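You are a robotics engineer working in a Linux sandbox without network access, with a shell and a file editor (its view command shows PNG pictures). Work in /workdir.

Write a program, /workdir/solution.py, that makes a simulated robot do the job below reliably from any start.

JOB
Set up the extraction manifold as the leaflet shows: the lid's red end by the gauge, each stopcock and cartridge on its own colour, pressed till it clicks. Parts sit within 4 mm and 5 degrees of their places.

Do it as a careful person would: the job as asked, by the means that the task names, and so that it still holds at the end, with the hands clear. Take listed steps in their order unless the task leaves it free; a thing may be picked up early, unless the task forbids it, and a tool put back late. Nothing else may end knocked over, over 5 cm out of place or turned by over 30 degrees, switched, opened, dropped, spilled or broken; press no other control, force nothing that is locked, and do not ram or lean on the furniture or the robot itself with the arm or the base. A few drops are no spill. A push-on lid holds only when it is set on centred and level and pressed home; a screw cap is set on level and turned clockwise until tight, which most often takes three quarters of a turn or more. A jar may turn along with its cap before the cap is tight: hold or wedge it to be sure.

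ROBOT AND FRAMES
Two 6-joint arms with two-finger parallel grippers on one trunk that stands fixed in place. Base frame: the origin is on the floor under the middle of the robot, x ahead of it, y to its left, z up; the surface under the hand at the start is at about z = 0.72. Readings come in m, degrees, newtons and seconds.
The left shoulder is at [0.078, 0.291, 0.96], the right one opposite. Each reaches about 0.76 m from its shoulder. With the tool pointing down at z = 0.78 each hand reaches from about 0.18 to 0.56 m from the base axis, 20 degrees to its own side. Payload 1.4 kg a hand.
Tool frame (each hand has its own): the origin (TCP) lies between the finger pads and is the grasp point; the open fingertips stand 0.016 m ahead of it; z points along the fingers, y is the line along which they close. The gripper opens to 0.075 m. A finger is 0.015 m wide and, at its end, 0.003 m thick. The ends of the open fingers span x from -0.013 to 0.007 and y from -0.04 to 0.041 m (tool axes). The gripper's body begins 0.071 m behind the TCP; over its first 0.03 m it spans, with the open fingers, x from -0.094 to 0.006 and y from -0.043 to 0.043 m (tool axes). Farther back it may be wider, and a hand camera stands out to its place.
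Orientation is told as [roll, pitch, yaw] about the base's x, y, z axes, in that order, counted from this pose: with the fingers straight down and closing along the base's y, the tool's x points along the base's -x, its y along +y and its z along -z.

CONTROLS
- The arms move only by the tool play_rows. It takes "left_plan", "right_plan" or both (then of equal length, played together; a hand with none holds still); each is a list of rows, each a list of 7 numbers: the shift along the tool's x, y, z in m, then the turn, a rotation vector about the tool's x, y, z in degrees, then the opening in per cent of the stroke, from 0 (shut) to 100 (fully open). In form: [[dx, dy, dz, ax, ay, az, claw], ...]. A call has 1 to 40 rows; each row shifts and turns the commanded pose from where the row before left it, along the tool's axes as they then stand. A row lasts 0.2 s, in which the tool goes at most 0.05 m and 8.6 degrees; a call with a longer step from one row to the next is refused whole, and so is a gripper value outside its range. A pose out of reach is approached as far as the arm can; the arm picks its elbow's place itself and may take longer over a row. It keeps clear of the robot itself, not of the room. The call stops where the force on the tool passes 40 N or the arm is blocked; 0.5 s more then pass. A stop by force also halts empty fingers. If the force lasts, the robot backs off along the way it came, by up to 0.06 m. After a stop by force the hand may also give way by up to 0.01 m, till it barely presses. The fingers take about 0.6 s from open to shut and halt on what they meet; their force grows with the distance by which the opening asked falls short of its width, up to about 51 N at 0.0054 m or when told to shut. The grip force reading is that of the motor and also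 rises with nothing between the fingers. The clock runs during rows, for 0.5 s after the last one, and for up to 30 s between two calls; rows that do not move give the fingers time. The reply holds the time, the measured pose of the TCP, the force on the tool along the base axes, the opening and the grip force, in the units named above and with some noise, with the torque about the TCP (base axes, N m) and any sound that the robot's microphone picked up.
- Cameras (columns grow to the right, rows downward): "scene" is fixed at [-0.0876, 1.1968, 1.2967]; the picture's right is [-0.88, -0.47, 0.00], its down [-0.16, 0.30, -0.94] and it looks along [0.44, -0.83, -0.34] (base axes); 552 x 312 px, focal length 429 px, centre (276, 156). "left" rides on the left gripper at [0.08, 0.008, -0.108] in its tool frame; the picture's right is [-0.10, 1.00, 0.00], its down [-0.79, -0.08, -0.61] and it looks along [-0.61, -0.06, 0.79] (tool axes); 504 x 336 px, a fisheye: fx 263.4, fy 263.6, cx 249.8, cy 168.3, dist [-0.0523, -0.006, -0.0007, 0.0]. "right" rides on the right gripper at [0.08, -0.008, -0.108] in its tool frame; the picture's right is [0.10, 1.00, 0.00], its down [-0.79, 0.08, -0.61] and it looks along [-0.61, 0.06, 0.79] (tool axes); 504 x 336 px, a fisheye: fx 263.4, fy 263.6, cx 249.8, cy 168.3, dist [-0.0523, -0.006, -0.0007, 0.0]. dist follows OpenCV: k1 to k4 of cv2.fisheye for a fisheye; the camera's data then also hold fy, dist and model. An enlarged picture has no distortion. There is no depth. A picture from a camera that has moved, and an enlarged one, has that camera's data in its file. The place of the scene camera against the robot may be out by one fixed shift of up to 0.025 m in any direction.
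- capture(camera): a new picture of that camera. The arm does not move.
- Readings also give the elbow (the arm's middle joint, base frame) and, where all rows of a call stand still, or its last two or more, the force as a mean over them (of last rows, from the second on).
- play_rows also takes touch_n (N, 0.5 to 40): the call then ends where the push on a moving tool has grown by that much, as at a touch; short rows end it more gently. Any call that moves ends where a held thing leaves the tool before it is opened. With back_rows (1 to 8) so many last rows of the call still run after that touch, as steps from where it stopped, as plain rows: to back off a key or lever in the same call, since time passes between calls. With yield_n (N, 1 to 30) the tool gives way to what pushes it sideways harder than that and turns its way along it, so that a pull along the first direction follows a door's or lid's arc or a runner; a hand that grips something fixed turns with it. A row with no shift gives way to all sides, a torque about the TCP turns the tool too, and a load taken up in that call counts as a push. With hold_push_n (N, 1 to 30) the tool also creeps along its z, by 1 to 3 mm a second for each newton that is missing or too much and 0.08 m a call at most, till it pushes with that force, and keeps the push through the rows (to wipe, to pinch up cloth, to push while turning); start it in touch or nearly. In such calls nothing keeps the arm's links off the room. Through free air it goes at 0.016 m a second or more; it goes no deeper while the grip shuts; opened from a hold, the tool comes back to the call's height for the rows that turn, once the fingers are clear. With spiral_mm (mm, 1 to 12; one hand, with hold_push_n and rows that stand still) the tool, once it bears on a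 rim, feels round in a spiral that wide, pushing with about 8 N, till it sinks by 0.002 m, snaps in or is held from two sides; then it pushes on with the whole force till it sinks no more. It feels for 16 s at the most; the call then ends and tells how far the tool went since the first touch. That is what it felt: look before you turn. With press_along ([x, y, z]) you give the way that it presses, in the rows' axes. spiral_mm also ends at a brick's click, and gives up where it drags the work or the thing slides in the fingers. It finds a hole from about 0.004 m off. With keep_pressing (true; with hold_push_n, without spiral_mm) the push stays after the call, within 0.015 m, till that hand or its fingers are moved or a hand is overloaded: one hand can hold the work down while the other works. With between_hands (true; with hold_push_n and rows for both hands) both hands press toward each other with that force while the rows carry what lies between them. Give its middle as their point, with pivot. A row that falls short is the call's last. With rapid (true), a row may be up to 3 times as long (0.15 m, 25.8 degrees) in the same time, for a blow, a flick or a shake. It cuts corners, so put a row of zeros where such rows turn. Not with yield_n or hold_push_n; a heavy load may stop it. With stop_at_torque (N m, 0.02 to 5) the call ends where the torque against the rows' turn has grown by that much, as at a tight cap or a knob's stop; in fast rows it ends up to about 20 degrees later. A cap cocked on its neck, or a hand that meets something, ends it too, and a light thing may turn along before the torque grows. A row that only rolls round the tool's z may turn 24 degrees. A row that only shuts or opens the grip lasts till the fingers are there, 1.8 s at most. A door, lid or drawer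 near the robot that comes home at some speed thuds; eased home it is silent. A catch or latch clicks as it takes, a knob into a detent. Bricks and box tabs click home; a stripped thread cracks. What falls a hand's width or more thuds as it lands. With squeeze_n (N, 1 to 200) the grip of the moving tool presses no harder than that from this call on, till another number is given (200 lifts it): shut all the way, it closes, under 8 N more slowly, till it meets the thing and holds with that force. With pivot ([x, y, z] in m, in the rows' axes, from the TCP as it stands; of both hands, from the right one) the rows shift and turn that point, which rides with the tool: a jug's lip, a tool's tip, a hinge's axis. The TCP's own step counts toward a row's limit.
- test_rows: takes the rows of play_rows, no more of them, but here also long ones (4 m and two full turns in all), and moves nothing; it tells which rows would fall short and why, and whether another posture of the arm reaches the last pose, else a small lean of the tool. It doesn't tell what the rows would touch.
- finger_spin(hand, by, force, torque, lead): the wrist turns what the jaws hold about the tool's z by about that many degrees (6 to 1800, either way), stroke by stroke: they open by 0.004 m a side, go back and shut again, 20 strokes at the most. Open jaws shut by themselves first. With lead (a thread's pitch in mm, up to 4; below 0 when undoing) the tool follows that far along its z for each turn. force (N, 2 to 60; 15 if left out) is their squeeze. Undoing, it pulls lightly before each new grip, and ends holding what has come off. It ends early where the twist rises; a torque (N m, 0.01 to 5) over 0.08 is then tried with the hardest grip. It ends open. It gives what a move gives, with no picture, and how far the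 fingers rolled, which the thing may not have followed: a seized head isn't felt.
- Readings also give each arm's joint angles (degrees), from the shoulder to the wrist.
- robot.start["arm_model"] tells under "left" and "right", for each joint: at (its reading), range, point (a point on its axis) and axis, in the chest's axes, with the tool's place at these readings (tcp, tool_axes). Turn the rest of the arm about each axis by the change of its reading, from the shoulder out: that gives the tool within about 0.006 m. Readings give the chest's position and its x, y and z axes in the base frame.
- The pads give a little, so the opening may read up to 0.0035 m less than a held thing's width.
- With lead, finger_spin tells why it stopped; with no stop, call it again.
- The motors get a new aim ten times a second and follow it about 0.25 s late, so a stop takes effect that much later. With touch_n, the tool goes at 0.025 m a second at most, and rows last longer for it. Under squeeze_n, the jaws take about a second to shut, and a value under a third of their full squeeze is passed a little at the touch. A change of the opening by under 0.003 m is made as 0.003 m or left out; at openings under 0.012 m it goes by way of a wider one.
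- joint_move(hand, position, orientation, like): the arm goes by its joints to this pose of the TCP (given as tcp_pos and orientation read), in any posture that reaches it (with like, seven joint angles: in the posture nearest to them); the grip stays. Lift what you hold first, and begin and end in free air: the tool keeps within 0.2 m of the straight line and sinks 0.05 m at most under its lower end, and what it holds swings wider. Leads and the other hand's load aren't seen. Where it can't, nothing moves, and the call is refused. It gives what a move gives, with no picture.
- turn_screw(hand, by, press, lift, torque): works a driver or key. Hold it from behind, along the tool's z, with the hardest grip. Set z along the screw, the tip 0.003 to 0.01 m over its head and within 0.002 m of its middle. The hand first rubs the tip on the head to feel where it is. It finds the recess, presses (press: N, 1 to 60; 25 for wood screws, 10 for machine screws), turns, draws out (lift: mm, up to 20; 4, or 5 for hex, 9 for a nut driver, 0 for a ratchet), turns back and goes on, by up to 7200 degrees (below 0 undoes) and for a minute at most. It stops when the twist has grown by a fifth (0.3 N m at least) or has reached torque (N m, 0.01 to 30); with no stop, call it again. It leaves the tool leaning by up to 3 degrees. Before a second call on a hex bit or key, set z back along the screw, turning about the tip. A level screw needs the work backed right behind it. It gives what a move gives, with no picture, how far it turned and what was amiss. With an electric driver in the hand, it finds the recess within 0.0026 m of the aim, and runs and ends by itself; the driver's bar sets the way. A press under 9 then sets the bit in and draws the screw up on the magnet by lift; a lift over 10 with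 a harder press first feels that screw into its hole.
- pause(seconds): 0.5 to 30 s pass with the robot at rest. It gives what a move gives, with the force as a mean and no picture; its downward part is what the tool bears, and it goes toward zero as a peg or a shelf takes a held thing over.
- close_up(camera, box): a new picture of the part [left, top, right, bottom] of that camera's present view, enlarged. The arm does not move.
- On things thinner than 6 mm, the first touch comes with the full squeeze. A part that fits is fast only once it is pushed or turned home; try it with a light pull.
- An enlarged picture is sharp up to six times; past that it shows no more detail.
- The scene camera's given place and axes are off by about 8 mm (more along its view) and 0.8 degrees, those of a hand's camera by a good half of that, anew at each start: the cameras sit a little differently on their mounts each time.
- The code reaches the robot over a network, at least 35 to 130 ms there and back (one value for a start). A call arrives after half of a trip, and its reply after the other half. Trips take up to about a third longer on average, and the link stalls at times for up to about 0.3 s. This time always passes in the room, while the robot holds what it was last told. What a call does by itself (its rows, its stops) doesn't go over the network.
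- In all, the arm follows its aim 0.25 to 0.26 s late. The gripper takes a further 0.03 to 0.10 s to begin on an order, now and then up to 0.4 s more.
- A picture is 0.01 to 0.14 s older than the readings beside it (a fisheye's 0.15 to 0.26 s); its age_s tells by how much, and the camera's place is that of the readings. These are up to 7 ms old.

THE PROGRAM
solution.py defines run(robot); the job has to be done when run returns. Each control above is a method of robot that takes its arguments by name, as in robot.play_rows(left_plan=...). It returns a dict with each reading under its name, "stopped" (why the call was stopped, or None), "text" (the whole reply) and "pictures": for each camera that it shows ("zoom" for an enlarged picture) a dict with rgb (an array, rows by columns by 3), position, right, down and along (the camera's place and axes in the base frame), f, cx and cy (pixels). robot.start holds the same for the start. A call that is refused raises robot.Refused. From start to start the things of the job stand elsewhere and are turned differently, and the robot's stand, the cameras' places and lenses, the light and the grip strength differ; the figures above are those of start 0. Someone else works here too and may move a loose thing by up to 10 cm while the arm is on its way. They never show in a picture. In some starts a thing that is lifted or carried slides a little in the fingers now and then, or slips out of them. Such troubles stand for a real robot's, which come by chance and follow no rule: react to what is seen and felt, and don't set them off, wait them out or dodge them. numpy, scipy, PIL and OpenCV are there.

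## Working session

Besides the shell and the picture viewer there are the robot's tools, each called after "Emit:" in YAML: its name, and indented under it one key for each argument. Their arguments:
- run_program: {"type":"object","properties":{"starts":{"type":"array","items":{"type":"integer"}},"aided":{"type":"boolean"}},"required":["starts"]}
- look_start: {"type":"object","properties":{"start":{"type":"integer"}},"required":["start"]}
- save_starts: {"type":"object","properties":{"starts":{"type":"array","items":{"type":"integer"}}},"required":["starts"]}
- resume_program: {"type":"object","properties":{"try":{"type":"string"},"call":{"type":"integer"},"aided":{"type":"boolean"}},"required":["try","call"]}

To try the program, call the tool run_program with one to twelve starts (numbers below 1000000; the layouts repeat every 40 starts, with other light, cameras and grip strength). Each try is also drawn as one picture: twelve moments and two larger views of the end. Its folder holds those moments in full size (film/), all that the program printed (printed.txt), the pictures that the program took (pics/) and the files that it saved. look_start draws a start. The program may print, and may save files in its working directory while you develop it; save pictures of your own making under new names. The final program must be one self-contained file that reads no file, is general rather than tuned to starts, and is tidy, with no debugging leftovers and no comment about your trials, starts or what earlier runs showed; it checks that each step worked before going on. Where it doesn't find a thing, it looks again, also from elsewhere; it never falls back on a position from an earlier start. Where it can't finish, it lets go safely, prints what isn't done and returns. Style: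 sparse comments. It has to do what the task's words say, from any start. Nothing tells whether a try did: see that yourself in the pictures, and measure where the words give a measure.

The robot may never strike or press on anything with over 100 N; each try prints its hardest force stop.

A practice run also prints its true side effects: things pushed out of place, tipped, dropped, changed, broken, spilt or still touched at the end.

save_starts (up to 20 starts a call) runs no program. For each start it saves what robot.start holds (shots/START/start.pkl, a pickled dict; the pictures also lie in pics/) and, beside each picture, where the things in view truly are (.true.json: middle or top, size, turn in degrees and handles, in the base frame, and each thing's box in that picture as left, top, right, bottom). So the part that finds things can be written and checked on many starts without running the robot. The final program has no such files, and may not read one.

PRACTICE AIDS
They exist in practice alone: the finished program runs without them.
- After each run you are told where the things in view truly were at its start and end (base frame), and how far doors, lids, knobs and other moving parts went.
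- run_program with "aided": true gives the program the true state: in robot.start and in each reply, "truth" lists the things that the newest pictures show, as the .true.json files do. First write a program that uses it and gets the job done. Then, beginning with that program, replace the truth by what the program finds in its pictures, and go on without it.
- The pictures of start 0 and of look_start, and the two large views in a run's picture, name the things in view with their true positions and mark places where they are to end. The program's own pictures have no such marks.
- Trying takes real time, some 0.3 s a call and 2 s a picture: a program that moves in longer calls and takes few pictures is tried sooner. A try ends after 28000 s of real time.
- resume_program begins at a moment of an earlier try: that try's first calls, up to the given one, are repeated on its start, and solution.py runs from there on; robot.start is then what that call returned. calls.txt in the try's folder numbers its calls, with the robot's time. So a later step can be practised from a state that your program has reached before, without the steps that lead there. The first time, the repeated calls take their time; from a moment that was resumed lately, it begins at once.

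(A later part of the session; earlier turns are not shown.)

```bash
cd /workdir && cat src/10_base.py src/20_arm.py
```

```text
"""Sets up the extraction manifold: carrier, vials, lid, stopcocks, cartridges."""
import math
import os
from contextlib import suppress
from copy import copy
from dataclasses import dataclass, field, replace
from functools import cache, cached_property
from itertools import combinations, product

os.environ.setdefault("OPENBLAS_NUM_THREADS", "1")

import cv2
import numpy as np
from numpy.linalg import inv

cv2.setNumThreads(1)

DEG = math.pi / 180
EX, EY, EZ = np.eye(3)
TABLE = 0.72
SIDES = {"left": 1, "right": -1}


class Failed(Exception):
    """A step did not work out."""


class Stuck(Failed):
    """There is no point in trying the step again just now."""


# ---------------------------------------------------------------- geometry

def norm(v):
    return np.sqrt((np.asarray(v) ** 2).sum(-1))


def unit(v):
    return np.asarray(v) / (norm(v)[..., None] + 1e-12)


def cross(a, b):
    a, b = np.asarray(a), np.asarray(b)
    return np.stack([a[..., 1] * b[..., 2] - a[..., 2] * b[..., 1],
                     a[..., 2] * b[..., 0] - a[..., 0] * b[..., 2],
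                     a[..., 0] * b[..., 1] - a[..., 1] * b[..., 0]], -1)


def skew(v):
    return cross(np.eye(3), np.asarray(v)[..., None, :])


def wrap(angle):
    return (angle + math.pi) % (2 * math.pi) - math.pi


def turn(axis, angle):
    """Rotation about axis 0, 1 or 2; the angle may be an array."""
    i, j = (axis + 1) % 3, (axis + 2) % 3
    R = np.zeros(np.shape(angle) + (3, 3))
    R[..., axis, axis] = 1
    R[..., i, i] = R[..., j, j] = np.cos(angle)
    R[..., j, i] = np.sin(angle)
    R[..., i, j] = -R[..., j, i]
    return R


def rot(vector):
    K, angle = skew(vector), norm(vector)[..., None, None] / math.pi
    return np.eye(3) + np.sinc(angle) * K + np.sinc(angle / 2) ** 2 / 2 * K @ K


def rotvec(R):
    v = np.array([R[2, 1] - R[1, 2], R[0, 2] - R[2, 0], R[1, 0] - R[0, 1]]) / 2
    sine, cosine = norm(v), (np.trace(R) - 1) / 2
    if sine < 1e-4 and cosine < 0:
        return cv2.Rodrigues(np.ascontiguousarray(R))[0].ravel()
    return v * (math.atan2(sine, cosine) / (sine + 1e-15))


def pose(R=None, p=(0, 0, 0)):
    R, p = np.eye(3) if R is None else R, np.asarray(p, float)
    T = np.zeros(np.broadcast_shapes(R.shape[:-2], p.shape[:-1]) + (4, 4))
    T[..., :3, :3], T[..., :3, 3], T[..., 3, 3] = R, p, 1
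    return T


def flat(x, y, z, yaw):
    return pose(turn(2, yaw), (x, y, z))


def apply(T, points):
    return np.asarray(points) @ T[:3, :3].T + T[:3, 3]


def shifted(T, shift):
    return pose(T[..., :3, :3], T[..., :3, 3] + shift)


def turned(T, vector, about):
    R = rot(vector)
    return pose(R @ T[:3, :3], about + R @ (T[:3, 3] - about))


def motion(twist, about):
    """The rigid motion with this shift of a point and this turn round it."""
    R = rot(twist[..., 3:])
    return pose(R, about + twist[..., :3] - R @ about)


def twist_of(change, about):
    return np.r_[apply(change, about) - about, rotvec(change[:3, :3])]


def yaw_of(T):
    return math.atan2(T[1, 0], T[0, 0])


def spin_between(a, b):
    """How far pose b is turned from pose a about its own z."""
    return yaw_of(a[:3, :3].T @ b[:3, :3])


def heading(angle):
    return np.array([math.cos(angle), math.sin(angle), 0.0])


def frame_along(z, x_hint):
    z = unit(z)
    x = unit(x_hint - z * (z @ x_hint))
    return np.stack([x, cross(z, x), z], 1)


# -------------------------------------------------------------- kinematics

DOWN = np.diag([-1.0, 1.0, -1.0])
WRIST_TO_TCP = np.array([0.044, 0.0, 0.16626])
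UPPER_ARM, FOREARM, WRIST_LINK = 0.26412, (-0.0601, 0.24503), 0.07422
LOW = np.array([-148, -88, 2, -88, 2, -118]) * DEG
HIGH = np.array([173, 118, 175, 88, 178, 118]) * DEG
STIFFNESS = np.array([80, 80, 80, 10, 10, 10.0])
# A finger's outline in the tool's x and z, with its thickness there.
FINGER = [(0.0055, 0.016, 0.002), (-0.009, 0.016, 0.002), (0.006, -0.012, 0.0065), (-0.032, -0.012, 0.0065),
          (0.006, -0.052, 0.022), (-0.064, -0.052, 0.022)]
LINK_MASS = np.array([1.4, 1.0, 0.45, 0.4, 0.7])


def shoulder(side):
    return np.array([0.06, 0.3 * SIDES[side], 0.96])


def chain(side, q):
    """Joint origins, joint axes and tool pose; q may be a stack of postures."""
    s, q = SIDES[side], np.asarray(q)
    R1 = turn(2, -s * q[..., 0])
    R2, R3, R4 = (R1 @ turn(1, q[..., 1:k].sum(-1)) for k in (2, 3, 4))
    R6 = R4 @ turn(0, -s * (q[..., 4] - math.pi / 2)) @ turn(2, -s * q[..., 5])
    p1 = shoulder(side) + 0 * R1[..., 0]
    p2 = p1 + 0.0199 * R1[..., 0]
    p3 = p2 + UPPER_ARM * R2[..., 2]
    p4 = p3 + FOREARM[0] * R3[..., 0] + FOREARM[1] * R3[..., 2]
    p5 = p4 + WRIST_LINK * R4[..., 2]
    origins = np.stack([p1, p2, p3, p4, p5, p5], -2)
    axes = np.stack([-s * R1[..., 2], R1[..., 1], R1[..., 1], R1[..., 1],
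                     -s * R4[..., 0], -s * R6[..., 2]], -2)
    return origins, axes, pose(R6, p5 + R6 @ WRIST_TO_TCP)


def fk(side, q):
    return chain(side, q)[2]


def ik(side, T):
    """Joint angles for tool poses, and their slack (rad) to limits and singular postures."""
    s, R = SIDES[side], T[..., :3, :3]
    w = T[..., :3, 3] - R @ WRIST_TO_TCP - shoulder(side)
    azimuth = np.arctan2(w[..., 1], w[..., 0])
    L = turn(2, -azimuth) @ R
    lean = -np.arcsin(np.clip(L[..., 1, 2], -1, 1))
    pitch = np.arctan2(L[..., 0, 2], L[..., 2, 2]) % (2 * math.pi)
    M = turn(0, -lean) @ turn(1, -pitch) @ L
    r = np.hypot(w[..., 0], w[..., 1]) - 0.0199 - WRIST_LINK * np.sin(pitch)
    z = w[..., 2] - WRIST_LINK * np.cos(pitch)
    fore = math.hypot(*FOREARM)
    c = (r * r + z * z - UPPER_ARM ** 2 - fore ** 2) / (2 * UPPER_ARM * fore)
    bend = np.arccos(np.clip(c, -1, 1))
    q2 = np.arctan2(r, z) - np.arctan2(fore * np.sin(bend), UPPER_ARM + fore * np.cos(bend))
    q3 = bend + math.atan2(-FOREARM[0], FOREARM[1])
    q = np.stack([-s * azimuth, q2, q3, pitch - q2 - q3, math.pi / 2 - s * lean,
                  -s * np.arctan2(M[..., 1, 0], M[..., 0, 0])], -1)
    slack = np.minimum(np.minimum(q - LOW, HIGH - q).min(-1), 72 * DEG - abs(lean))
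    return q, np.minimum(slack, (bend - 12 * DEG) / 2 - np.maximum(c - 1, 0))


def jacobian(side, q, point=(0, 0, 0)):
    """Rows: velocity of a point given in the tool frame, then angular velocity."""
    origins, axes, T = chain(side, q)
    point = T[..., :3, 3] + T[..., :3, :3] @ point
    return np.swapaxes(np.concatenate([cross(axes, point[..., None, :] - origins), axes], -1), -1, -2)


def gravity_torque(side, q):
    origins, axes, T = chain(side, q)
    wrist, ahead = origins[..., 4, :], T[..., :3, 2]
    centres = np.stack([(origins[..., k, :] + origins[..., k + 1, :]) / 2 for k in (1, 2, 3)]
                       + [wrist + 0.02 * ahead, wrist + 0.075 * ahead + 0.005 * T[..., :3, 0]], -2)
    borne = LINK_MASS * (np.arange(1, 6) >= np.arange(6)[:, None])
    lever = borne @ centres - borne.sum(1)[:, None] * origins
    return (cross(lever, -9.81 * EZ) * axes).sum(-1)


# ------------------------------------------------------------------ the arms

SAG = np.array([0, 0.05, 0.07, 0.2, 0.3, 0]) * DEG
LASH = np.array([0.12, 0.05, 0.03, 0.07, 0.1, 0.16]) * DEG
LOADED_LASH = np.array([0, 0.04, 0.0, 0.13, 0.08, 0.07]) * DEG
DRAG = np.array([0.3, 0.3, 0.4, 0.55, 0.72, 0.52]) * DEG
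DRAG_PER_NM = np.array([0, 0.11, 0.11, 0.45, 0.3, 0]) * DEG
# How far a nudge of each joint tends to go wrong: going on, and turning back.
SCATTER = np.array([[0.06, 0.2, 0.2, 0.06, 0.06, 0.07], [0.2, 0.35, 0.35, 0.14, 0.14, 0.15]]) * DEG
NUDGES = [list(joints) for count in range(1, 6) for joints in combinations((0, 2, 3, 4, 5), count)]
STROKE = 0.075
LEAN = turned(np.eye(4), (0, -1.1 * DEG, 0), np.array([0.28, 0, TABLE]))


def read_pose(reply, side):
    roll, pitch, yaw = np.array(reply[side + "_orientation"]) * DEG
    return pose(turn(2, yaw) @ turn(1, pitch) @ turn(0, roll) @ DOWN, reply[side + "_tcp_pos"])


class Arm:
    """One soft arm. Callers deal in true poses; offsets, sag and friction are made up for here."""

    def __init__(self, robot, side):
        self.robot, self.side = robot, side
        self.offset, self.base, self.bias = np.zeros(6), LEAN, np.zeros(3)
        self.claw, self.way = 100.0, np.zeros(6)
        self.held, self.grasp, self.width, self.weight, self.clicked = None, np.eye(4), 0.0, 0.0, False
        # Lag of each joint behind its command: (drag + drag per N m * load) * way + bias.
        self.lag = np.stack([DRAG, DRAG_PER_NM, np.zeros(6)], 1)
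        self.lag_cov = np.array([np.diag([0.25 * DEG, 0.3 * k + 1e-6, 0.3 * DEG]) ** 2 for k in DRAG_PER_NM])
        self.read(robot.start)
        self.other, self.adrift = None, True
        self.aim, self.aim_pose = self.motor, read_pose(robot.start, side)
        picture = robot.start["pictures"][side]
        self.mount = inv(read_pose(robot.start, side)) @ picture_pose(picture)
        self.lens, self.cast = Lens(picture), np.ones(3, np.float32)

    # -- where it is

    def read(self, reply):
        self.reply, side = reply, self.side
        q = np.array(reply[side + "_joint angles"])[[0, 1, 3, 4, 5, 6]] * DEG
        J = jacobian(side, q)[:3]
        miss = np.array(reply[side + "_tcp_pos"]) - fk(side, q)[:3, 3]
        self.motor = q + J.T @ np.linalg.solve(J @ J.T + 0.05 * np.eye(3), miss)
        self.gap = reply[side + "_finger_gap"]
        self.clicked |= "snap" in reply["text"] or "click" in reply["text"]
        self.correct(0)

    def correct(self, shift):
        """Takes note that hereabouts the tool is off by this much."""
        self.base, self.bias = shifted(self.base, shift), self.bias + shift
        if self.held:
            self.held.pose = self.tool @ inv(self.grasp)

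    def anchor(self):
        """At the start and after a stop the command isn't known exactly, so it is set anew."""
        self.aim = self.motor + self.lead(self.motor, 0 * self.way)
        self.aim_pose = fk(self.side, self.aim)
        R = self.aim_pose[:3, :3] @ DOWN
        angles = np.arctan2((R[2, 1], -R[2, 0], R[1, 0]), (R[2, 2], norm(R[:2, 0]), R[0, 0])) / DEG
        with suppress(self.robot.Refused):
            self.read(self.robot.joint_move(hand=self.side, position=self.aim_pose[:3, 3].tolist(), orientation=angles.tolist(),
                                            like=list(self.reply[self.side + "_joint angles"])))
            self.adrift = bool(self.reply["stopped"])
        note("anchored", self.side, not self.adrift, (self.aim - self.motor) / DEG)

    def wind(self, q, way):
        """How far the links stand from the motors."""
        torque = gravity_torque(self.side, q)
        return self.offset + SAG * torque + LOADED_LASH * np.tanh(torque / 0.05) - LASH * way

    @property
    def q(self):
        return self.motor + self.wind(self.motor, self.way)

    @property
    def tool(self):
        return self.fk(self.q)

    def fk(self, q):
        return self.base @ fk(self.side, q)

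    def ik(self, T):
        return ik(self.side, inv(self.base) @ T)

    def jacobian(self, q, point):
        return np.kron(np.eye(2), self.base[:3, :3]) @ jacobian(self.side, q, point)

    # -- what it holds

    def hold(self, thing, place):
        self.held, thing.pose, self.grasp = thing, place, inv(place) @ self.tool

    @property
    def tip(self):
        """The held thing's lower end in the tool frame."""
        return inv(self.grasp)[:3, 3]

    @property
    def emptied(self):
        return self.claw == 0 and self.gap < max(self.width - 0.005, 0.0012)

    def tool_for(self, station, height):
        return shifted(station.pose, height * EZ) @ self.grasp

    def set_gap(self, gap):
        self.claw = float(np.clip(100 * gap / STROKE, 0, 100))

    def grip(self, gap, rows):
        self.set_gap(gap)
        self.send([self.aim] * rows)

    # -- friction

    def _lag_terms(self, q, way):
        load = abs(gravity_torque(self.side, q))
        return np.stack([way, way * load, np.ones_like(load)], -1)

    def lead(self, q, way):
        """How far the command must lie beyond the motors to move them this way."""
        borne = self.weight * self.jacobian(q, self.tip)[..., 2, :] / STIFFNESS if self.weight else 0
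        return (self._lag_terms(q, way) * self.lag).sum(-1) + borne

    def command(self, q, way):
        return q - self.wind(q, way) + self.lead(q, way)

    @property
    def stray(self):
        """How the present lag differs from the expected one."""
        return self.aim - self.motor - self.lead(self.motor, self.way)

    def learn(self, before):
        moved = (self.motor - before) * self.way > 0.3 * DEG
        terms, miss = self._lag_terms(self.motor, self.way), self.stray
        for j in np.flatnonzero(moved & (abs(miss) < 1.2 * DEG) & (not self.weight)):
            self.lag_cov[j][2, 2] += (0.03 * DEG) ** 2
            spread = self.lag_cov[j] @ terms[j]
            gain = spread / (terms[j] @ spread + (0.2 * DEG) ** 2)
            self.lag[j] += gain * miss[j]
            self.lag_cov[j] -= np.outer(gain, spread)

    def aims_for(self, path):
        """Commands that make the links follow these joint angles; joints that needn't move are eased."""
        path, ways = np.array(path), []
        here, way = self.q, self.way.copy()
        for k, q in enumerate(path):
            soon = path[min(k + 2, len(path) - 1)] - here
            way = np.where(abs(soon) > 0.1 * DEG, np.sign(soon), way)
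            here = np.where((q - here) * way > 0, q, here)
            ways.append(way)
        still = (abs(path - self.q) <= 0.1 * DEG).all(0)
        slack = self.motor + self.lead(self.motor, 0 * way)
        eased = slack + np.clip((self.aim - slack) / 2, -DRAG, DRAG)
        self.way = way
        return np.where(still, eased, self.command(path, np.array(ways)))

    # -- moving

    def rows(self, aims):
        """Rows of play_rows that lead through these commanded joint angles."""
        rows, ahead = [], [np.clip(aim, LOW + [0, 0, 14 * DEG, 0, 0, 0], HIGH) for aim in aims]
        while ahead:
            T = fk(self.side, ahead[0])
            step = inv(self.aim_pose) @ T
            shift, spin = step[:3, 3], rotvec(step[:3, :3]) / DEG
            if norm(shift) > 0.049 or norm(spin) > 8.5:
                ahead.insert(0, (self.aim + ahead[0]) / 2)
            else:
                rows.append([*shift.tolist(), *spin.tolist(), self.claw])
                self.aim, self.aim_pose = ahead.pop(0), T
        return rows

    def send(self, aims):
        note_aims(self, aims)
        if abs(np.diff([self.aim, *aims], axis=0)).max() > 30 * DEG:
            raise Failed("a pose is out of the arm's reach")
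        return play({self: self.rows(aims)})

    def follow(self, path, free=True):
        before = self.motor
        stopped = self.send(self.aims_for([*path, path[-1]]))
        if free and not stopped:
            self.learn(before)
        return stopped

    def joint_path(self, goal, start, pace):
        T = fk(self.side, np.linspace(start, goal, 9))
        steps = inv(T[:-1]) @ T[1:]
        need = max(norm(steps[:, :3, 3]).max() / 0.04, max(norm(rotvec(s[:3, :3])) for s in steps) / (7 * DEG))
        return list(np.linspace(start, goal, int(8 * need / pace) + 2)[1:])

    def glide(self, goal, step=0.01, free=True):
        """Moves the tool along a straight line."""
        start = self.tool
        twist = twist_of(goal @ inv(start), start[:3, 3])
        count = int(max(norm(twist[:3]) / step, norm(twist[3:]) / (4 * DEG))) + 1
        poses = motion(np.linspace(0, 1, count + 1)[1:, None] * twist, start[:3, 3]) @ start
        return self.follow(self.ik(poses)[0], free)

    def rise(self, height, step=0.008, free=False):
        return self.glide(shifted(self.tool, height * EZ), step, free)

    def swung(self, q, point, height):
        """The posture in which the shoulder alone has brought a point of the tool to this height."""
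        q = q.copy()
        for _ in range(3):
            q[1] += (height - apply(self.fk(q), point)[2]) / self.jacobian(q, point)[2, 1]
        return q

    def above(self, goal, point, height):
        return self.swung(self.ik(goal)[0], point, apply(goal, point)[2] + height)

    def dip(self, point, height):
        """Moves the shoulder alone, so that the tool keeps to a known arc however the joint sticks."""
        count = int(abs(apply(self.tool, point)[2] - height) / 0.005) + 1
        return self.follow(np.linspace(self.q, self.swung(self.q, point, height), count + 1)[1:], False)

    def settle(self, point, height):
        for _ in range(2):
            if abs(apply(self.tool, point)[2] - height) > 0.0012:
                self.nudge(self.swung(self.q, point, height) - self.q)

    def take_aim(self, goal, point, within, turn_within, tries=5):
        """Nudges as few joints as will do, till a dip would bring a point of the tool to its place in the goal.

        Returns how far the point has been moved."""
        start = apply(self.tool, point)
        scale = np.r_[within, within, 0.006, np.ones(3) * turn_within]
        for tried in range(tries + 1):
            q = self.swung(self.q, point, apply(goal, point)[2])
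            T, J = self.fk(q), self.jacobian(q, point)
            miss = twist_of(goal @ inv(T), apply(T, point)) / scale
            effect = (J - np.outer(J[:, 1] * (1, 1, 0, 1, 1, 1), J[2] / J[2, 1])) / scale[:, None]
            least, change = miss @ miss, np.zeros(6)
            if norm((miss * scale)[:3]) > 0.04 or norm((miss * scale)[3:]) > 25 * DEG:
                raise Failed("the hand is far from its aim")
            if tried == tries or norm(miss[:2]) < 1 and norm(miss[3:]) < 1.5:
                break
            for joints in NUDGES:
                step = np.zeros(6)
                step[joints] = np.linalg.lstsq(effect[:, joints], miss, rcond=None)[0]
                scatter = np.where(step * self.way > 0, *SCATTER) * (step != 0) * norm(effect.T)
                cost = norm(effect @ step - miss) ** 2 + scatter @ scatter * (0.3 if tried < 2 else 1)
                if cost < least and abs(step).max() < 12 * DEG:
                    least, change = cost, step
            if not change.any():
                break
            note_nudge(self, miss * scale, change)
            self.nudge(change)
        note("aimed", tried, 1000 * (miss * scale)[:2], (miss * scale)[3:] / DEG)
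        return norm(apply(self.tool, point) - start)

    def nudge(self, change):
        way = np.where(change == 0, self.way, np.sign(change))
        spare = np.where(way == self.way, np.clip(self.stray * way, -0.1 * DEG, 0.5 * DEG), 0) * way
        aim = np.where(change == 0, self.aim, self.command(self.q + change, way) + spare)
        self.way = way
        self.send([aim] * 2)

    def press(self, goal, push, at, rows=3):
        """Makes for a pose, with a push at a point of the tool that grows over the rows."""
        q = self.ik(goal)[0]
        self.way = np.where(abs(q - self.q) > 0.1 * DEG, np.sign(q - self.q), self.way)
        aim = self.command(q, self.way) + push @ self.jacobian(q, at)[:3] / STIFFNESS
        return self.send([*np.linspace(self.aim, aim, rows + 1)[1:], aim])


def play(plans):
    """Plays the rows of one or both arms; tells why they were stopped, if they were."""
    one, length = next(iter(plans)), max(len(rows) for rows in plans.values())
    for first in range(0, length, 40):
        count = min(40, length - first)
        reply = one.robot.play_rows(**{arm.side + "_plan": (rows[first:] + [[0] * 6 + [arm.claw]] * count)[:count]
                                       for arm, rows in plans.items()})
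        for arm in one, one.other:
            arm.read(reply)
            arm.adrift |= bool(reply["stopped"]) or f"{arm.side} hand out of reach" in reply["text"]
        note_reply(reply, plans)
        for arm in one, one.other:
            if arm.adrift and (reply["stopped"] or first + count == length):
                arm.anchor()
        for arm in plans:
            if arm.held and arm.emptied:
                raise Failed(f"the {arm.held.kind} left the fingers")
        if reply["stopped"]:
            return reply["stopped"]
    return None
```

```bash
cd /workdir && cat src/60_space.py src/62_grips.py src/64_routes.py
```

```text
# ---------------------------------------------------------------- keeping clear

def finger_back(z):
    return np.interp(-z, (-0.016, 0.037, 0.052), (-0.009, -0.052, -0.094))


def under_finger(points, margin=0.0):
    """Whether points in the tool frame lie within a finger's outline."""
    x, z = points[..., 0], points[..., 2]
    return (z < 0.016 + margin) & (x < 0.006 + margin) & (x > finger_back(z) - 1.3 * margin)


def hand_spheres():
    """Spheres that cover the shut hand, with a margin that grows away from the tips: x, y, z, radius, jaw."""
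    spheres = []
    for z, count in (0.015, 3), (0.011, 3), (0.006, 4), (0, 4), (-0.008, 4), (-0.018, 4), (-0.03, 4), (-0.044, 4):
        r = np.interp(-z, (-0.015, 0.012, 0.052), (0.001, 0.0033, 0.011))
        spheres += [(x, jaw * r, z, 1.4 * r - 0.0004, jaw) for x in np.linspace(finger_back(z) + r, 0.006 - r, count) for jaw in (1, -1)]
    spheres += [(x, y, -0.068, 0.022, 0) for x in (-0.08, -0.056, -0.032, -0.008) for y in (-0.028, 0, 0.028)]
    spheres += [(-0.044, 0, z, 0.04, 0) for z in (-0.105, -0.135)]
    return np.array(spheres + [(0.02, 0, -0.118, 0.015, 0), (0.045, 0, -0.118, 0.015, 0), (0.08, 0, -0.112, 0.032, 0)])


HAND = hand_spheres()
LINKS = np.array([(0, 0, 1, 0.048), (0, 1, 0, 0.048), (0.25, 0.75, 0, 0.045), (0.5, 0.5, 0, 0.045), (0.8, 0.2, 0, 0.05)])
BODY = Solids.join([box(DARK, 260, 760, 0, 1000, -10), box(DARK, 352, 870, 795, 852), box(DARK, 200, 300, 0, 1500, -60)])


def arm_spheres(arm, q, gap, load=np.zeros((0, 4))):
    """Centres and radii of spheres that cover the arm and its load, for a stack of postures."""
    origins, axes, T = chain(arm.side, q)
    motor = origins[:, 4:5] + 0.048 * SIDES[arm.side] * axes[:, 4:5]
    local = np.r_[HAND[:, :3], load[:, :3]] + np.r_[HAND[:, 4], 0 * load[:, 3]][:, None] * EY * np.reshape(gap, (-1, 1, 1)) / 2
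    centres = np.concatenate([local @ T[:, :3, :3].transpose(0, 2, 1) + T[:, None, :3, 3], LINKS[:, :3] @ origins[:, 2:5], motor], 1)
    return apply(arm.base, centres), np.r_[HAND[:, 3], load[:, 3], LINKS[:, 3], 0.039]


def load_spheres(thing, grasp):
    """Spheres that cover a held thing, in the tool frame."""
    length, width, height = EXTENT[thing.kind]
    if thing.kind in LYING:
        points = [(0, 0, z, width / 2 + 0.002) for z in np.arange(width / 2, height, 0.01)]
    else:
        points = [(x, y, 0.012, 0.014) for x in np.linspace(-1, 1, 11) * (length / 2 - 0.01) for y in np.array([-1, 0, 1]) * (width / 2 - 0.01)]
    points = np.array(points)
    return np.c_[apply(inv(grasp), points[:, :3]), points[:, 3]]


def load_of(arm):
    return load_spheres(arm.held, arm.grasp) if arm.held else np.zeros((0, 4))


def arm_solids(arm, q):
    """An arm in this posture as something to be kept well away from."""
    centres, radii = arm_spheres(arm, q[None], arm.gap)
    big = radii > 0.03
    return [solid(DARK, arm.fk(q) @ pose(None, (-0.04, 0, -0.035)), (65, 70, 60), False)] + [
        tube(DARK, r, z - r, z + r, x=x, y=y) for (x, y, z), r in zip(1000 * centres[0, big], 1000 * radii[big] + np.where(np.flatnonzero(big) < len(HAND), 20, 45))]


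def self_slack(arm, q):
    """How far the hand's camera stays from its own forearm."""
    origins, _, T = chain(arm.side, q)
    camera = T[..., :3, 3] + T[..., :3, :3] @ HAND[-1, :3]
    return norm(LINKS[1:, :3] @ origins[..., 2:5, :] - camera[..., None, :]).min(-1) - 0.08


def reachable(arm, T):
    """Joint angles for tool poses, and a slack that is negative where they can't be used."""
    q, slack = arm.ik(T)
    return q, np.minimum(slack - 3 * DEG, 5 * self_slack(arm, q))


def posts_under(points):
    """Columns that stand in for whatever these landmarks are on."""
    tops = {}
    for x, y, z in 1000 * points:
        cell = round(x / 30), round(y / 30)
        tops[cell] = max(z, tops.get(cell, 0))
    return [tube(DARK, 24, 700, z + 10, x=30 * i, y=30 * j) for (i, j), z in tops.items()]


class Space:
    def __init__(self, groups, outline=None):
        self.solids, self.outline = Solids.join(groups), outline

    def room(self, centres, radii):
        """The clearance of a thing at rest, which also has to stay where the bench is known to be."""
        inward = unit(np.roll(self.outline, -1, 0) - self.outline) @ [[0, 1], [-1, 0]]
        footing = ((centres[..., None, :2] - self.outline) * inward).sum(-1).min((-2, -1))
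        return np.minimum(self.clearance(centres, radii, 0.035), footing + 0.015)

    def clearance(self, centres, radii, cap=0.02):
        """For each set of spheres, the least distance to a solid, up to the cap."""
        P = centres.reshape(-1, 3).astype(np.float32)
        r = np.tile(radii, len(centres)).astype(np.float32)
        low, high = (P - r[:, None] - cap).T.copy(), (P + r[:, None] + cap).T.copy()
        gaps = np.full(len(P), cap, np.float32)
        for T, size, rounded in zip(self.solids.pose, self.solids.size, self.solids.round):
            size = np.array([size[:2].max(), size[:2].max(), size[2]]) if rounded else size
            least, most = T[:3, 3] - abs(T[:3, :3]) @ size, T[:3, 3] + abs(T[:3, :3]) @ size
            near = np.flatnonzero((low[2] < most[2]) & (low[0] < most[0]) & (high[0] > least[0]) & (low[1] < most[1]) & (high[1] > least[1]))
            if len(near):
                local = (P[near] - T[:3, 3]) @ T[:3, :3]
                out = np.c_[norm(local[:, :2]), abs(local[:, 2])] - size[1:] if rounded else abs(local) - size
                gaps[near] = np.minimum(gaps[near], norm(np.maximum(out, 0)) + np.minimum(out.max(1), 0) - r[near])
        return gaps.reshape(centres.shape[:2]).min(1)


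def headroom(centres, radii):
    return (centres[..., 2] - radii).min(-1) - TABLE


def raised(arm, q):
    """This posture, and others that hold the hand higher."""
    T = arm.fk(q)
    inward = unit((shoulder(arm.side) - T[:3, 3]) * (1, 1, 0))
    shifts = np.array([h * (EZ + r * inward) for h in (0.03, 0.06, 0.1, 0.15, 0.2) for r in (0, 0.7)])
    above, slack = reachable(arm, shifted(T, shifts))
    swung = q - np.outer((7, 14, 22, 32), (0, DEG, 0, 0, 0, 0))
    return np.r_[[q], above[(slack > 0) & (abs(above - q).max(1) < 1)], swung]


def span(a, b):
    """Roughly the farthest that any part of the arm goes between two postures."""
    return norm((b - a) * (0.55, 0.5, 0.4, 0.25, 0.2, 0.15))


def clear_path(arm, start, goal, space, gap, load):
    """Postures to pass on the way to the goal, clear of what is known and above what may have been moved."""
    def measure(q):
        centres, radii = arm_spheres(arm, q, gap, load)
        height = headroom(centres, radii)
        return np.minimum(space.clearance(centres, radii, 0.03), height), height, arm.fk(q)[:, :3, 3]

    def shortfall(a, b):
        q = np.linspace(a, b, int(span(a, b) / 0.02) + 2)
        room, height, tcp = measure(q)
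        away = tcp[:, None] - end_tcp
        wanted = np.minimum((end_room - 0.003 + 0.15 * norm(away)).min(1), 0.025)
        high = np.minimum((end_height - 0.01 + 1.5 * np.maximum(norm(away[..., :2]) - 0.04, 0)).min(1), 0.135)
        return max((wanted - room).max(), 0.1 * (high - height).max(), -self_slack(arm, q).min(), 0)

    end_room, end_height, end_tcp = measure(np.array([start, goal]))
    ups = [(q, shortfall(start, q)) for q in raised(arm, start)]
    downs = [(q, shortfall(goal, q)) for q in raised(arm, goal)]
    ways = sorted(((span(start, a) + span(a, b) + span(b, goal) + 100 * max(up, down), a, b, max(up, down))
                   for (a, up), (b, down) in product(ups, downs)), key=lambda way: way[0])
    least, path = 0.012, None
    for _, a, b, short in ways:
        if short < least:
            short = max(short, shortfall(a, b))
            if short < least:
                least, path = short - 0.001, [a, b, goal]
    return path


def vantages(arm, point):
    """Postures from which the hand's camera sees a point well clear of the fingers, and the camera's places."""
    azimuth, elevation, roll, away = np.array(list(product(
        np.arange(0, 360, 15) * DEG, np.array([15, 25, 35, 50, 65, 80]) * DEG, np.arange(0, 360, 30) * DEG, (0.2, 0.27, 0.35, 0.45)))).T
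    R = turn(2, azimuth) @ turn(1, math.pi / 2 + elevation) @ turn(2, roll)
    eyes = point - away[:, None] * R[:, :, 2]
    q, slack = reachable(arm, pose(R @ turn(0, -17 * DEG), eyes) @ inv(arm.mount))
    return q[slack > 0], eyes[slack > 0]


def in_sight(eyes, point, centres, radii):
    """Whether the lines from the eyes to the point pass all these spheres."""
    way = eyes - point
    t = np.clip((centres - point) @ way.T / (way ** 2).sum(1), 0, 1)
    return (norm(point + t[..., None] * way - centres[:, None]) > radii[:, None]).all(0)
# ---------------------------------------------------------------- choosing grips

TURNS = 48
PUSH = 16
TILTS = (-120, -105, -90, -75, -60, -50, -42, -30, -15, 0, 15, 30, 45, 55, 62, 70, 80, 90, 105, 120, 132)
PADS = np.array([-0.002, 0, 0.01])
TIP_CORNERS = np.array([[0.0055, 0, 0.016], [-0.009, 0, 0.016]])
# Where a part may be pinched: the stretch of its axis, its width there, heights, depth of the axis in the fingers, cost.
LUER = (1, 9), 4.7, (-2, 1), 4.2, 2
PINCHES = {
    "vial": [((0, 92), 16, (72, 82), 7, 0), ((0, 92), 16, (15, 45), 7, 1)],
    "stopcock": [((9, 41), 13, (31, 36, 38.5, 42.5), 6, 0), ((9, 41), 13, (38.5,), 3.4, 2.5), LUER],
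    "cartridge": [((12, 71), 15, (20, 28, 37, 45, 53), 7.8, 0), ((12, 71), 15, (28, 50), 4.2, 2.5), LUER],
}
RING = np.array([heading(a) for a in np.arange(0, 360, 10) * DEG])
KNOBS = {
    "vial": np.zeros((0, 3)),
    "stopcock": np.r_[list(product((-1.7, 1.7), (-12, -9), np.linspace(13, 27, 5))), 6.4 * RING + 9 * EZ] / 1000,
    "cartridge": np.r_[10.5 * RING + 72 * EZ, 7.4 * RING + 12 * EZ, 4 * RING + 9 * EZ] / 1000,
}
SPINS = pose(turn(2, np.arange(TURNS) * 2 * math.pi / TURNS))


@dataclass
class Grips:
    """Tool poses in a thing's frame; those of a round part are each tried at all turns about its axis."""
    pose: np.ndarray
    width: np.ndarray
    cost: np.ndarray
    spins: np.ndarray


def tilt_of(grasp):
    return math.atan2(-grasp[2, 0], -grasp[2, 2])


def contact(kind, grasp, span):
    """How much of this stretch of the axis lies between the pads."""
    axis = np.arange(*span, 0.5)[:, None] * EZ / 1000
    return under_finger(apply(inv(grasp), axis), -0.001).sum() * 0.0005


def fouls(kind, grasps, width):
    """Whether the pads would meet a handle or a flange first."""
    back = inv(grasps)
    knobs = KNOBS[kind] @ np.swapaxes(back[..., :3, :3], -1, -2) + back[..., None, :3, 3]
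    return (under_finger(knobs, 0.0015) & (abs(knobs[..., 1]) > width[..., None] / 2 + 0.0002)).any(-1)


@cache
def grips_for(kind):
    if kind not in PINCHES:
        return bar_grips(kind)
    found = []
    for (span, width, heights, depth, base), tilt in product(PINCHES[kind], np.array(TILTS) * DEG):
        along = np.array([math.sin(tilt), 0, math.cos(tilt)])
        across = cross(along, EY) * (1 if tilt >= 0 else -1)
        pad = along * (along @ (-0.002, 0, 0.011)) + across * ((TIP_CORNERS @ across).max() - depth / 1000)
        R = turn(1, -tilt) @ DOWN
        for height in heights if abs(tilt) > 48 * DEG or not base else ():
            grasp = pose(R, height / 1000 * EZ - R @ pad)
            length = contact(kind, grasp, span)
            if length >= min(0.0062, width / 1000 - 0.001) and not fouls(kind, SPINS @ grasp, np.array(width / 1000)).all():
                cost = base + max(0.011 - length, 0) * 120 + min(max(tilt - 45 * DEG, -0.7 * tilt, 0), 0.8) * 0.8
                found.append((grasp, width / 1000, cost))
    if kind == "stopcock":
        # End to end, which serves to lay it down elsewhere.
        for side, x in product((1, -1), (0.001, -0.002, -0.0045)):
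            R = turn(0, side * math.pi / 2)
            found.append((pose(R, 0.0205 * EZ - R @ (x, 0, 0.0115)), 0.041, 1 + 200 * abs(x + 0.002)))
    return Grips(*map(np.array, zip(*found)), SPINS)


def bar_grips(kind):
    """Pinches across the carrier's top deck or the lid's bar."""
    width, depth = {"carrier": (0.032, 0.012), "lid": (0.028, 0.0145)}[kind]
    found = []
    for x, tilt, side, lean in product(np.arange(-1, 2) * 0.02, np.r_[-30:51:10, 55] * DEG, (0, math.pi), np.r_[-18:19:6] * DEG):
        R = turn(0, lean) @ turn(2, side) @ turn(1, -tilt) @ DOWN
        tip = TIP_CORNERS.mean(0) - 0.005 * EZ
        lowest = ((TIP_CORNERS - tip) @ R[2]).min()
        if kind == "lid":
            lowest -= abs(math.sin(lean)) * (width / 2 + 0.005)
        place = (x, 0, EXTENT[kind][2] - depth - lowest) - R @ tip
        found.append((pose(R, place), width, (x / 0.025) ** 2 + abs(tilt) + (lean / (11 * DEG)) ** 2))
    return Grips(*map(np.array, zip(*found)), SPINS[:1])


@dataclass(eq=False)
class Station:
    """A place where a thing can rest: in what (None for the bench), where in it, and how deep."""
    host: Thing
    local: np.ndarray
    depth: float = 0.0
    cost: float = 0.0
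    free_turn: bool = True
    clicks: bool = False
    drop: float = 0.0

    @property
    def pose(self):
        return self.host.pose @ self.local if self.host else self.local

    @property
    def seat(self):
        return shifted(self.pose, -self.drop * EZ)

    @property
    def mouth(self):
        return apply(self.pose, self.depth * EZ)

    @property
    def lift(self):
        return self.depth + 0.018

    @property
    def upright(self):
        return self.pose[2, 2] > 0.7

    def holds(self, thing):
        miss = twist_of(inv(self.seat) @ thing.pose, np.zeros(3))
        if thing.kind in LYING:
            square = miss[2] < 0.0055 and thing.axis @ self.pose[:3, 2] > math.cos(8 * DEG)
        else:
            square = miss[2] < 0.008 and norm(miss[3:]) < 4.5 * DEG
        return square and thing.host is self.host and thing.fast >= self.clicks and norm(miss[:2]) < 0.012


def opening(kind, width, upright):
    """The least gap with which the fingers come and go."""
    return np.maximum(width, 0.021 * (upright and kind == "cartridge")) + (0.005 if kind in PINCHES else 0.008)


def hardest_push(arm, q):
    """The downward push at which the command would lie so far beyond the tool that the arm counts as blocked."""
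    J = jacobian(arm.side, q, PADS)
    give = J[..., 2, :] / STIFFNESS
    lead = (J @ give[..., None])[..., 0]
    spare = np.where(give > 0, q - LOW, HIGH - q) / (abs(give) + 1e-9)
    return np.minimum(np.minimum(0.095 / norm(lead[..., :3]), 14.5 * DEG / norm(lead[..., 3:])), spare.min(-1))


def visit_costs(arm, kind, grips, station, space, per_metre=0.0, grace=0.0):
    """The cost of each grip, at each turn, on a thing at this station; infinite where it can't be had.

    A grace of 1 waives the margins, for a thing that is already in hand."""
    T = station.pose @ grips.spins @ grips.pose[:, None]
    gap = np.broadcast_to(opening(kind, grips.width, station.upright)[:, None], T.shape[:2])
    tips = T[..., 2, 3] + (T[..., 2, :3] @ TIP_CORNERS.T).min(-1) - abs(T[..., 2, 1]) * (gap / 2 + 0.002)
    which = np.flatnonzero((tips > TABLE + 0.0003 - 0.005 * grace) & (T[..., 2, 2] < 0.1 + 0.2 * grace))
    T, gap = T.reshape(-1, 4, 4)[which], gap.ravel()[which]
    q, slack = reachable(arm, T)
    above, spare = reachable(arm, shifted(T, station.lift * EZ))
    slack = np.minimum(slack, spare)
    costs = np.full(tips.size, np.inf)
    keep = (slack > -3.5 * DEG * grace) & (abs(above - q).max(-1, initial=0) < 1)
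    if keep.any():
        centres, radii = arm_spheres(arm, q[keep], gap[keep])
        clear = np.minimum(space.clearance(centres, radii, 0.008), space.clearance(centres + 0.02 * EZ, radii, 0.008))
        cost = 1.5 * np.maximum(1 - slack[keep] / (8 * DEG), 0) ** 2 + 1.5 * np.exp(-np.maximum(clear, -0.01) / 0.002)
        cost += 0.15 * q[keep, 5] ** 2 + per_metre * span(q[keep], arm.q)
        if station.clicks:
            cost += np.maximum(PUSH - hardest_push(arm, q[keep]), 0) ** 2 / 8
        costs[which[keep]] = np.where((clear > -0.004 - 0.001 * grace) & (headroom(centres, radii) > -0.005 * grace), cost, np.inf)
    return costs.reshape(tips.shape)
# ------------------------------------------------- routes from a thing's place to its goal

RELAY = 3.0
# Heights at which a fingertip catches behind the bar of a big thing.
HOOKS = {"lid": (0.018, 0.025), "carrier": (0.055,)}
CHANCE = np.random.default_rng(1)


@dataclass
class Leg:
    """One pick and one put."""
    cost: float
    arm: Arm
    grasp: np.ndarray
    width: float
    station: Station


def squared(place):
    """A round part's pose without its turn about its axis, and that turn in steps."""
    R = frame_along(place[:3, 2], EX if place[2, 2] > 0.7 else EZ)
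    return pose(R, place[:3, 3]), round(yaw_of(R.T @ place[:3, :3]) / (2 * math.pi) * TURNS)


def route(thing, goals, relays, arms, space, whim=0.0, limit=np.inf):
    """The first leg of the cheapest way to a goal; relays() gives places to set the thing down between.

    Whim adds that much chance to the costs, so that a grip that failed is not tried for ever.
    The first pick may cost no more than the limit."""
    kind, grips = thing.kind, grips_for(thing.kind)
    turns = len(grips.spins)
    here, roll = squared(thing.pose) if turns > 1 else (thing.pose, 0)
    own = grips.cost[:, None] + np.zeros(turns)
    if turns > 1:
        own += np.where(fouls(kind, grips.spins @ grips.pose[:, None], grips.width[:, None]), np.inf, 0)
    picks = [own + np.roll(visit_costs(arm, kind, grips, Station(None, here, thing.depth), space, 0.3), -roll, 1) for arm in arms]
    picks = np.where(np.array(picks) < limit + whim, picks, np.inf) + whim * CHANCE.random(np.shape(picks))
    if not np.isfinite(picks).any():
        return None

    def table(station):
        return np.array([visit_costs(arm, kind, grips, station, space) for arm in arms])

    tables = [table(goal) for goal in goals]
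    puts = [goal.cost + (t.min(-1, keepdims=True) + 0 * own.clip(0, 1) if goal.free_turn else t) for goal, t in zip(goals, tables)]
    stations = list(goals)
    if np.min(np.array(puts) + picks) > np.min(picks) + RELAY + 1:
        stops = [(s, t) for s in relays() for t in [table(s)] if np.isfinite(t).any()]
        shift = (np.arange(turns) + np.arange(turns)[:, None]) % turns
        for _ in range(2):
            onward = own + np.min(puts, 0)
            puts, stations = puts[:len(goals)], list(goals)
            for station, t in stops:
                # What it costs to get on from the relay, for each turn that the thing may be left in.
                rolled = t[..., shift]
                value = (rolled + onward[:, :, None]).min((0, 1, 3))
                if np.isfinite(value).any():
                    puts.append(RELAY + station.cost + (rolled + value[:, None]).min(2))
                    stations.append(replace(station, cost=np.minimum(value - value.min(), 5)))
    total = np.array(puts) + picks
    s, a, g, f = np.unravel_index(total.argmin(), total.shape)
    if np.isfinite(total.min()):
        return Leg(total.min(), arms[a], grips.spins[f] @ grips.pose[g], grips.width[g], stations[s])
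    return None


def free_spots(thing, space, count):
    """Places on the bench, well apart, where the thing could lie clear of everything."""
    spheres = load_spheres(thing, np.eye(4))
    grid = product(np.arange(0.29, 0.66, 0.025), np.arange(-0.35, 0.4, 0.025), np.arange(0, 360, 30) * DEG)
    if thing.kind in LYING:
        places = np.array([squared(laid(thing.kind, 0, *spot, 0, TABLE).pose)[0] for spot in grid])
    else:
        places = np.array([flat(x, y, TABLE, yaw) for x, y, yaw in grid])
    centres = spheres[:, :3] @ places[:, :3, :3].transpose(0, 2, 1) + places[:, None, :3, 3]
    room = space.room(centres, spheres[:, 3])
    middles = centres.mean(1)
    worth = np.where(room > 0.012, 6 * room - norm(middles[:, :2] - (0.35, 0)), -np.inf)
    spots = []
    for _ in range(count):
        k = worth.argmax()
        if np.isfinite(worth[k]):
            spots.append(Station(None, places[k], 0, 30 * (0.035 - room[k])))
            alike = (places[:, :3, :3] * places[k, :3, :3]).sum((1, 2)) > 2.9
            worth[alike & (norm(middles - middles[k]) < 0.07)] = -np.inf
    return spots


def shove_poses(thing, way):
    """Tool poses that have the shut fingertips just behind the thing, or behind its bar, and their costs."""
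    azimuth, tilt, roll, behind, height = np.array(list(product(
        np.arange(0, 360, 30) * DEG, np.arange(0, 61, 15) * DEG, np.arange(0, 360, 30) * DEG,
        (0.016, 0.022, 0.029, 0.037, 0.048), HOOKS.get(thing.kind, [0.002])))).T
    R = turn(2, azimuth) @ turn(1, -tilt) @ turn(2, roll) @ DOWN
    tips = thing.centre - behind[:, None] * way - R @ TIP_CORNERS.mean(0)
    tips[:, 2] = thing.corners[:, 2].min() + height - (R[:, 2] @ TIP_CORNERS.T).min(1)
    return pose(R, tips), tilt + 30 * behind + 50 * height


def plan_shove(thing, arms, space):
    """Which arm shoves the thing to more room or within reach: its first pose, the way and the length."""
    spheres, big = load_spheres(thing, inv(thing.pose)), thing.kind in HOOKS
    ways = [way for way in RING if not big or abs(way @ thing.pose[:3, 1]) > 0.85]
    shifts = np.array([length * way for way in ways for length in (0, 0.015, 0.03, 0.045, 0.06)]).reshape(-1, 5, 3)
    room = space.room(spheres[:, :3] + shifts.reshape(-1, 1, 3), spheres[:, 3]).reshape(-1, 5)
    far = np.min([abs(norm(thing.centre + shifts - shoulder(arm.side)) - 0.45) for arm in arms], 0)
    worth = (0.5 if big else 6) * room - far + 0.01 * CHANCE.random(room.shape)
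    worth[np.minimum.accumulate(room, 1) < np.minimum(room[:, :1], 0.012) - 0.001] = -np.inf
    for i, k in np.argwhere(worth > worth[:, :1] + 0.012)[np.argsort(-worth[worth > worth[:, :1] + 0.012])][:30]:
        starts, costs = shove_poses(thing, ways[i])
        choices = []
        for arm in arms:
            q, slack = reachable(arm, np.array([shifted(starts, shift) for shift in (0 * EZ, shifts[i, k], 0.025 * EZ)]))
            fit = np.flatnonzero((slack.min(0) > 0) & (np.ptp(q, axis=0).max(1) < 0.7))
            if len(fit):
                first, last = (arm_spheres(arm, postures[fit], 0) for postures in q[:2])
                clear = np.minimum(np.minimum(space.clearance(*first), space.clearance(*last)), headroom(*first) + 0.004)
                cost = costs[fit] + 2 * np.exp(-clear / 0.003) + np.exp(-slack.min(0)[fit] / (4 * DEG))
                cost[(clear < 0) | (Space([thing.hull]).clearance(*first) < 0.002)] = np.inf
                choices += [(cost.min(), arm, starts[fit[cost.argmin()]])] * bool(np.isfinite(cost.min()))
        if choices:
            return *min(choices, key=lambda choice: choice[0])[1:], ways[i], norm(shifts[i, k]) + 0.005
    raise Stuck(f"the {thing} can't be reached")
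```

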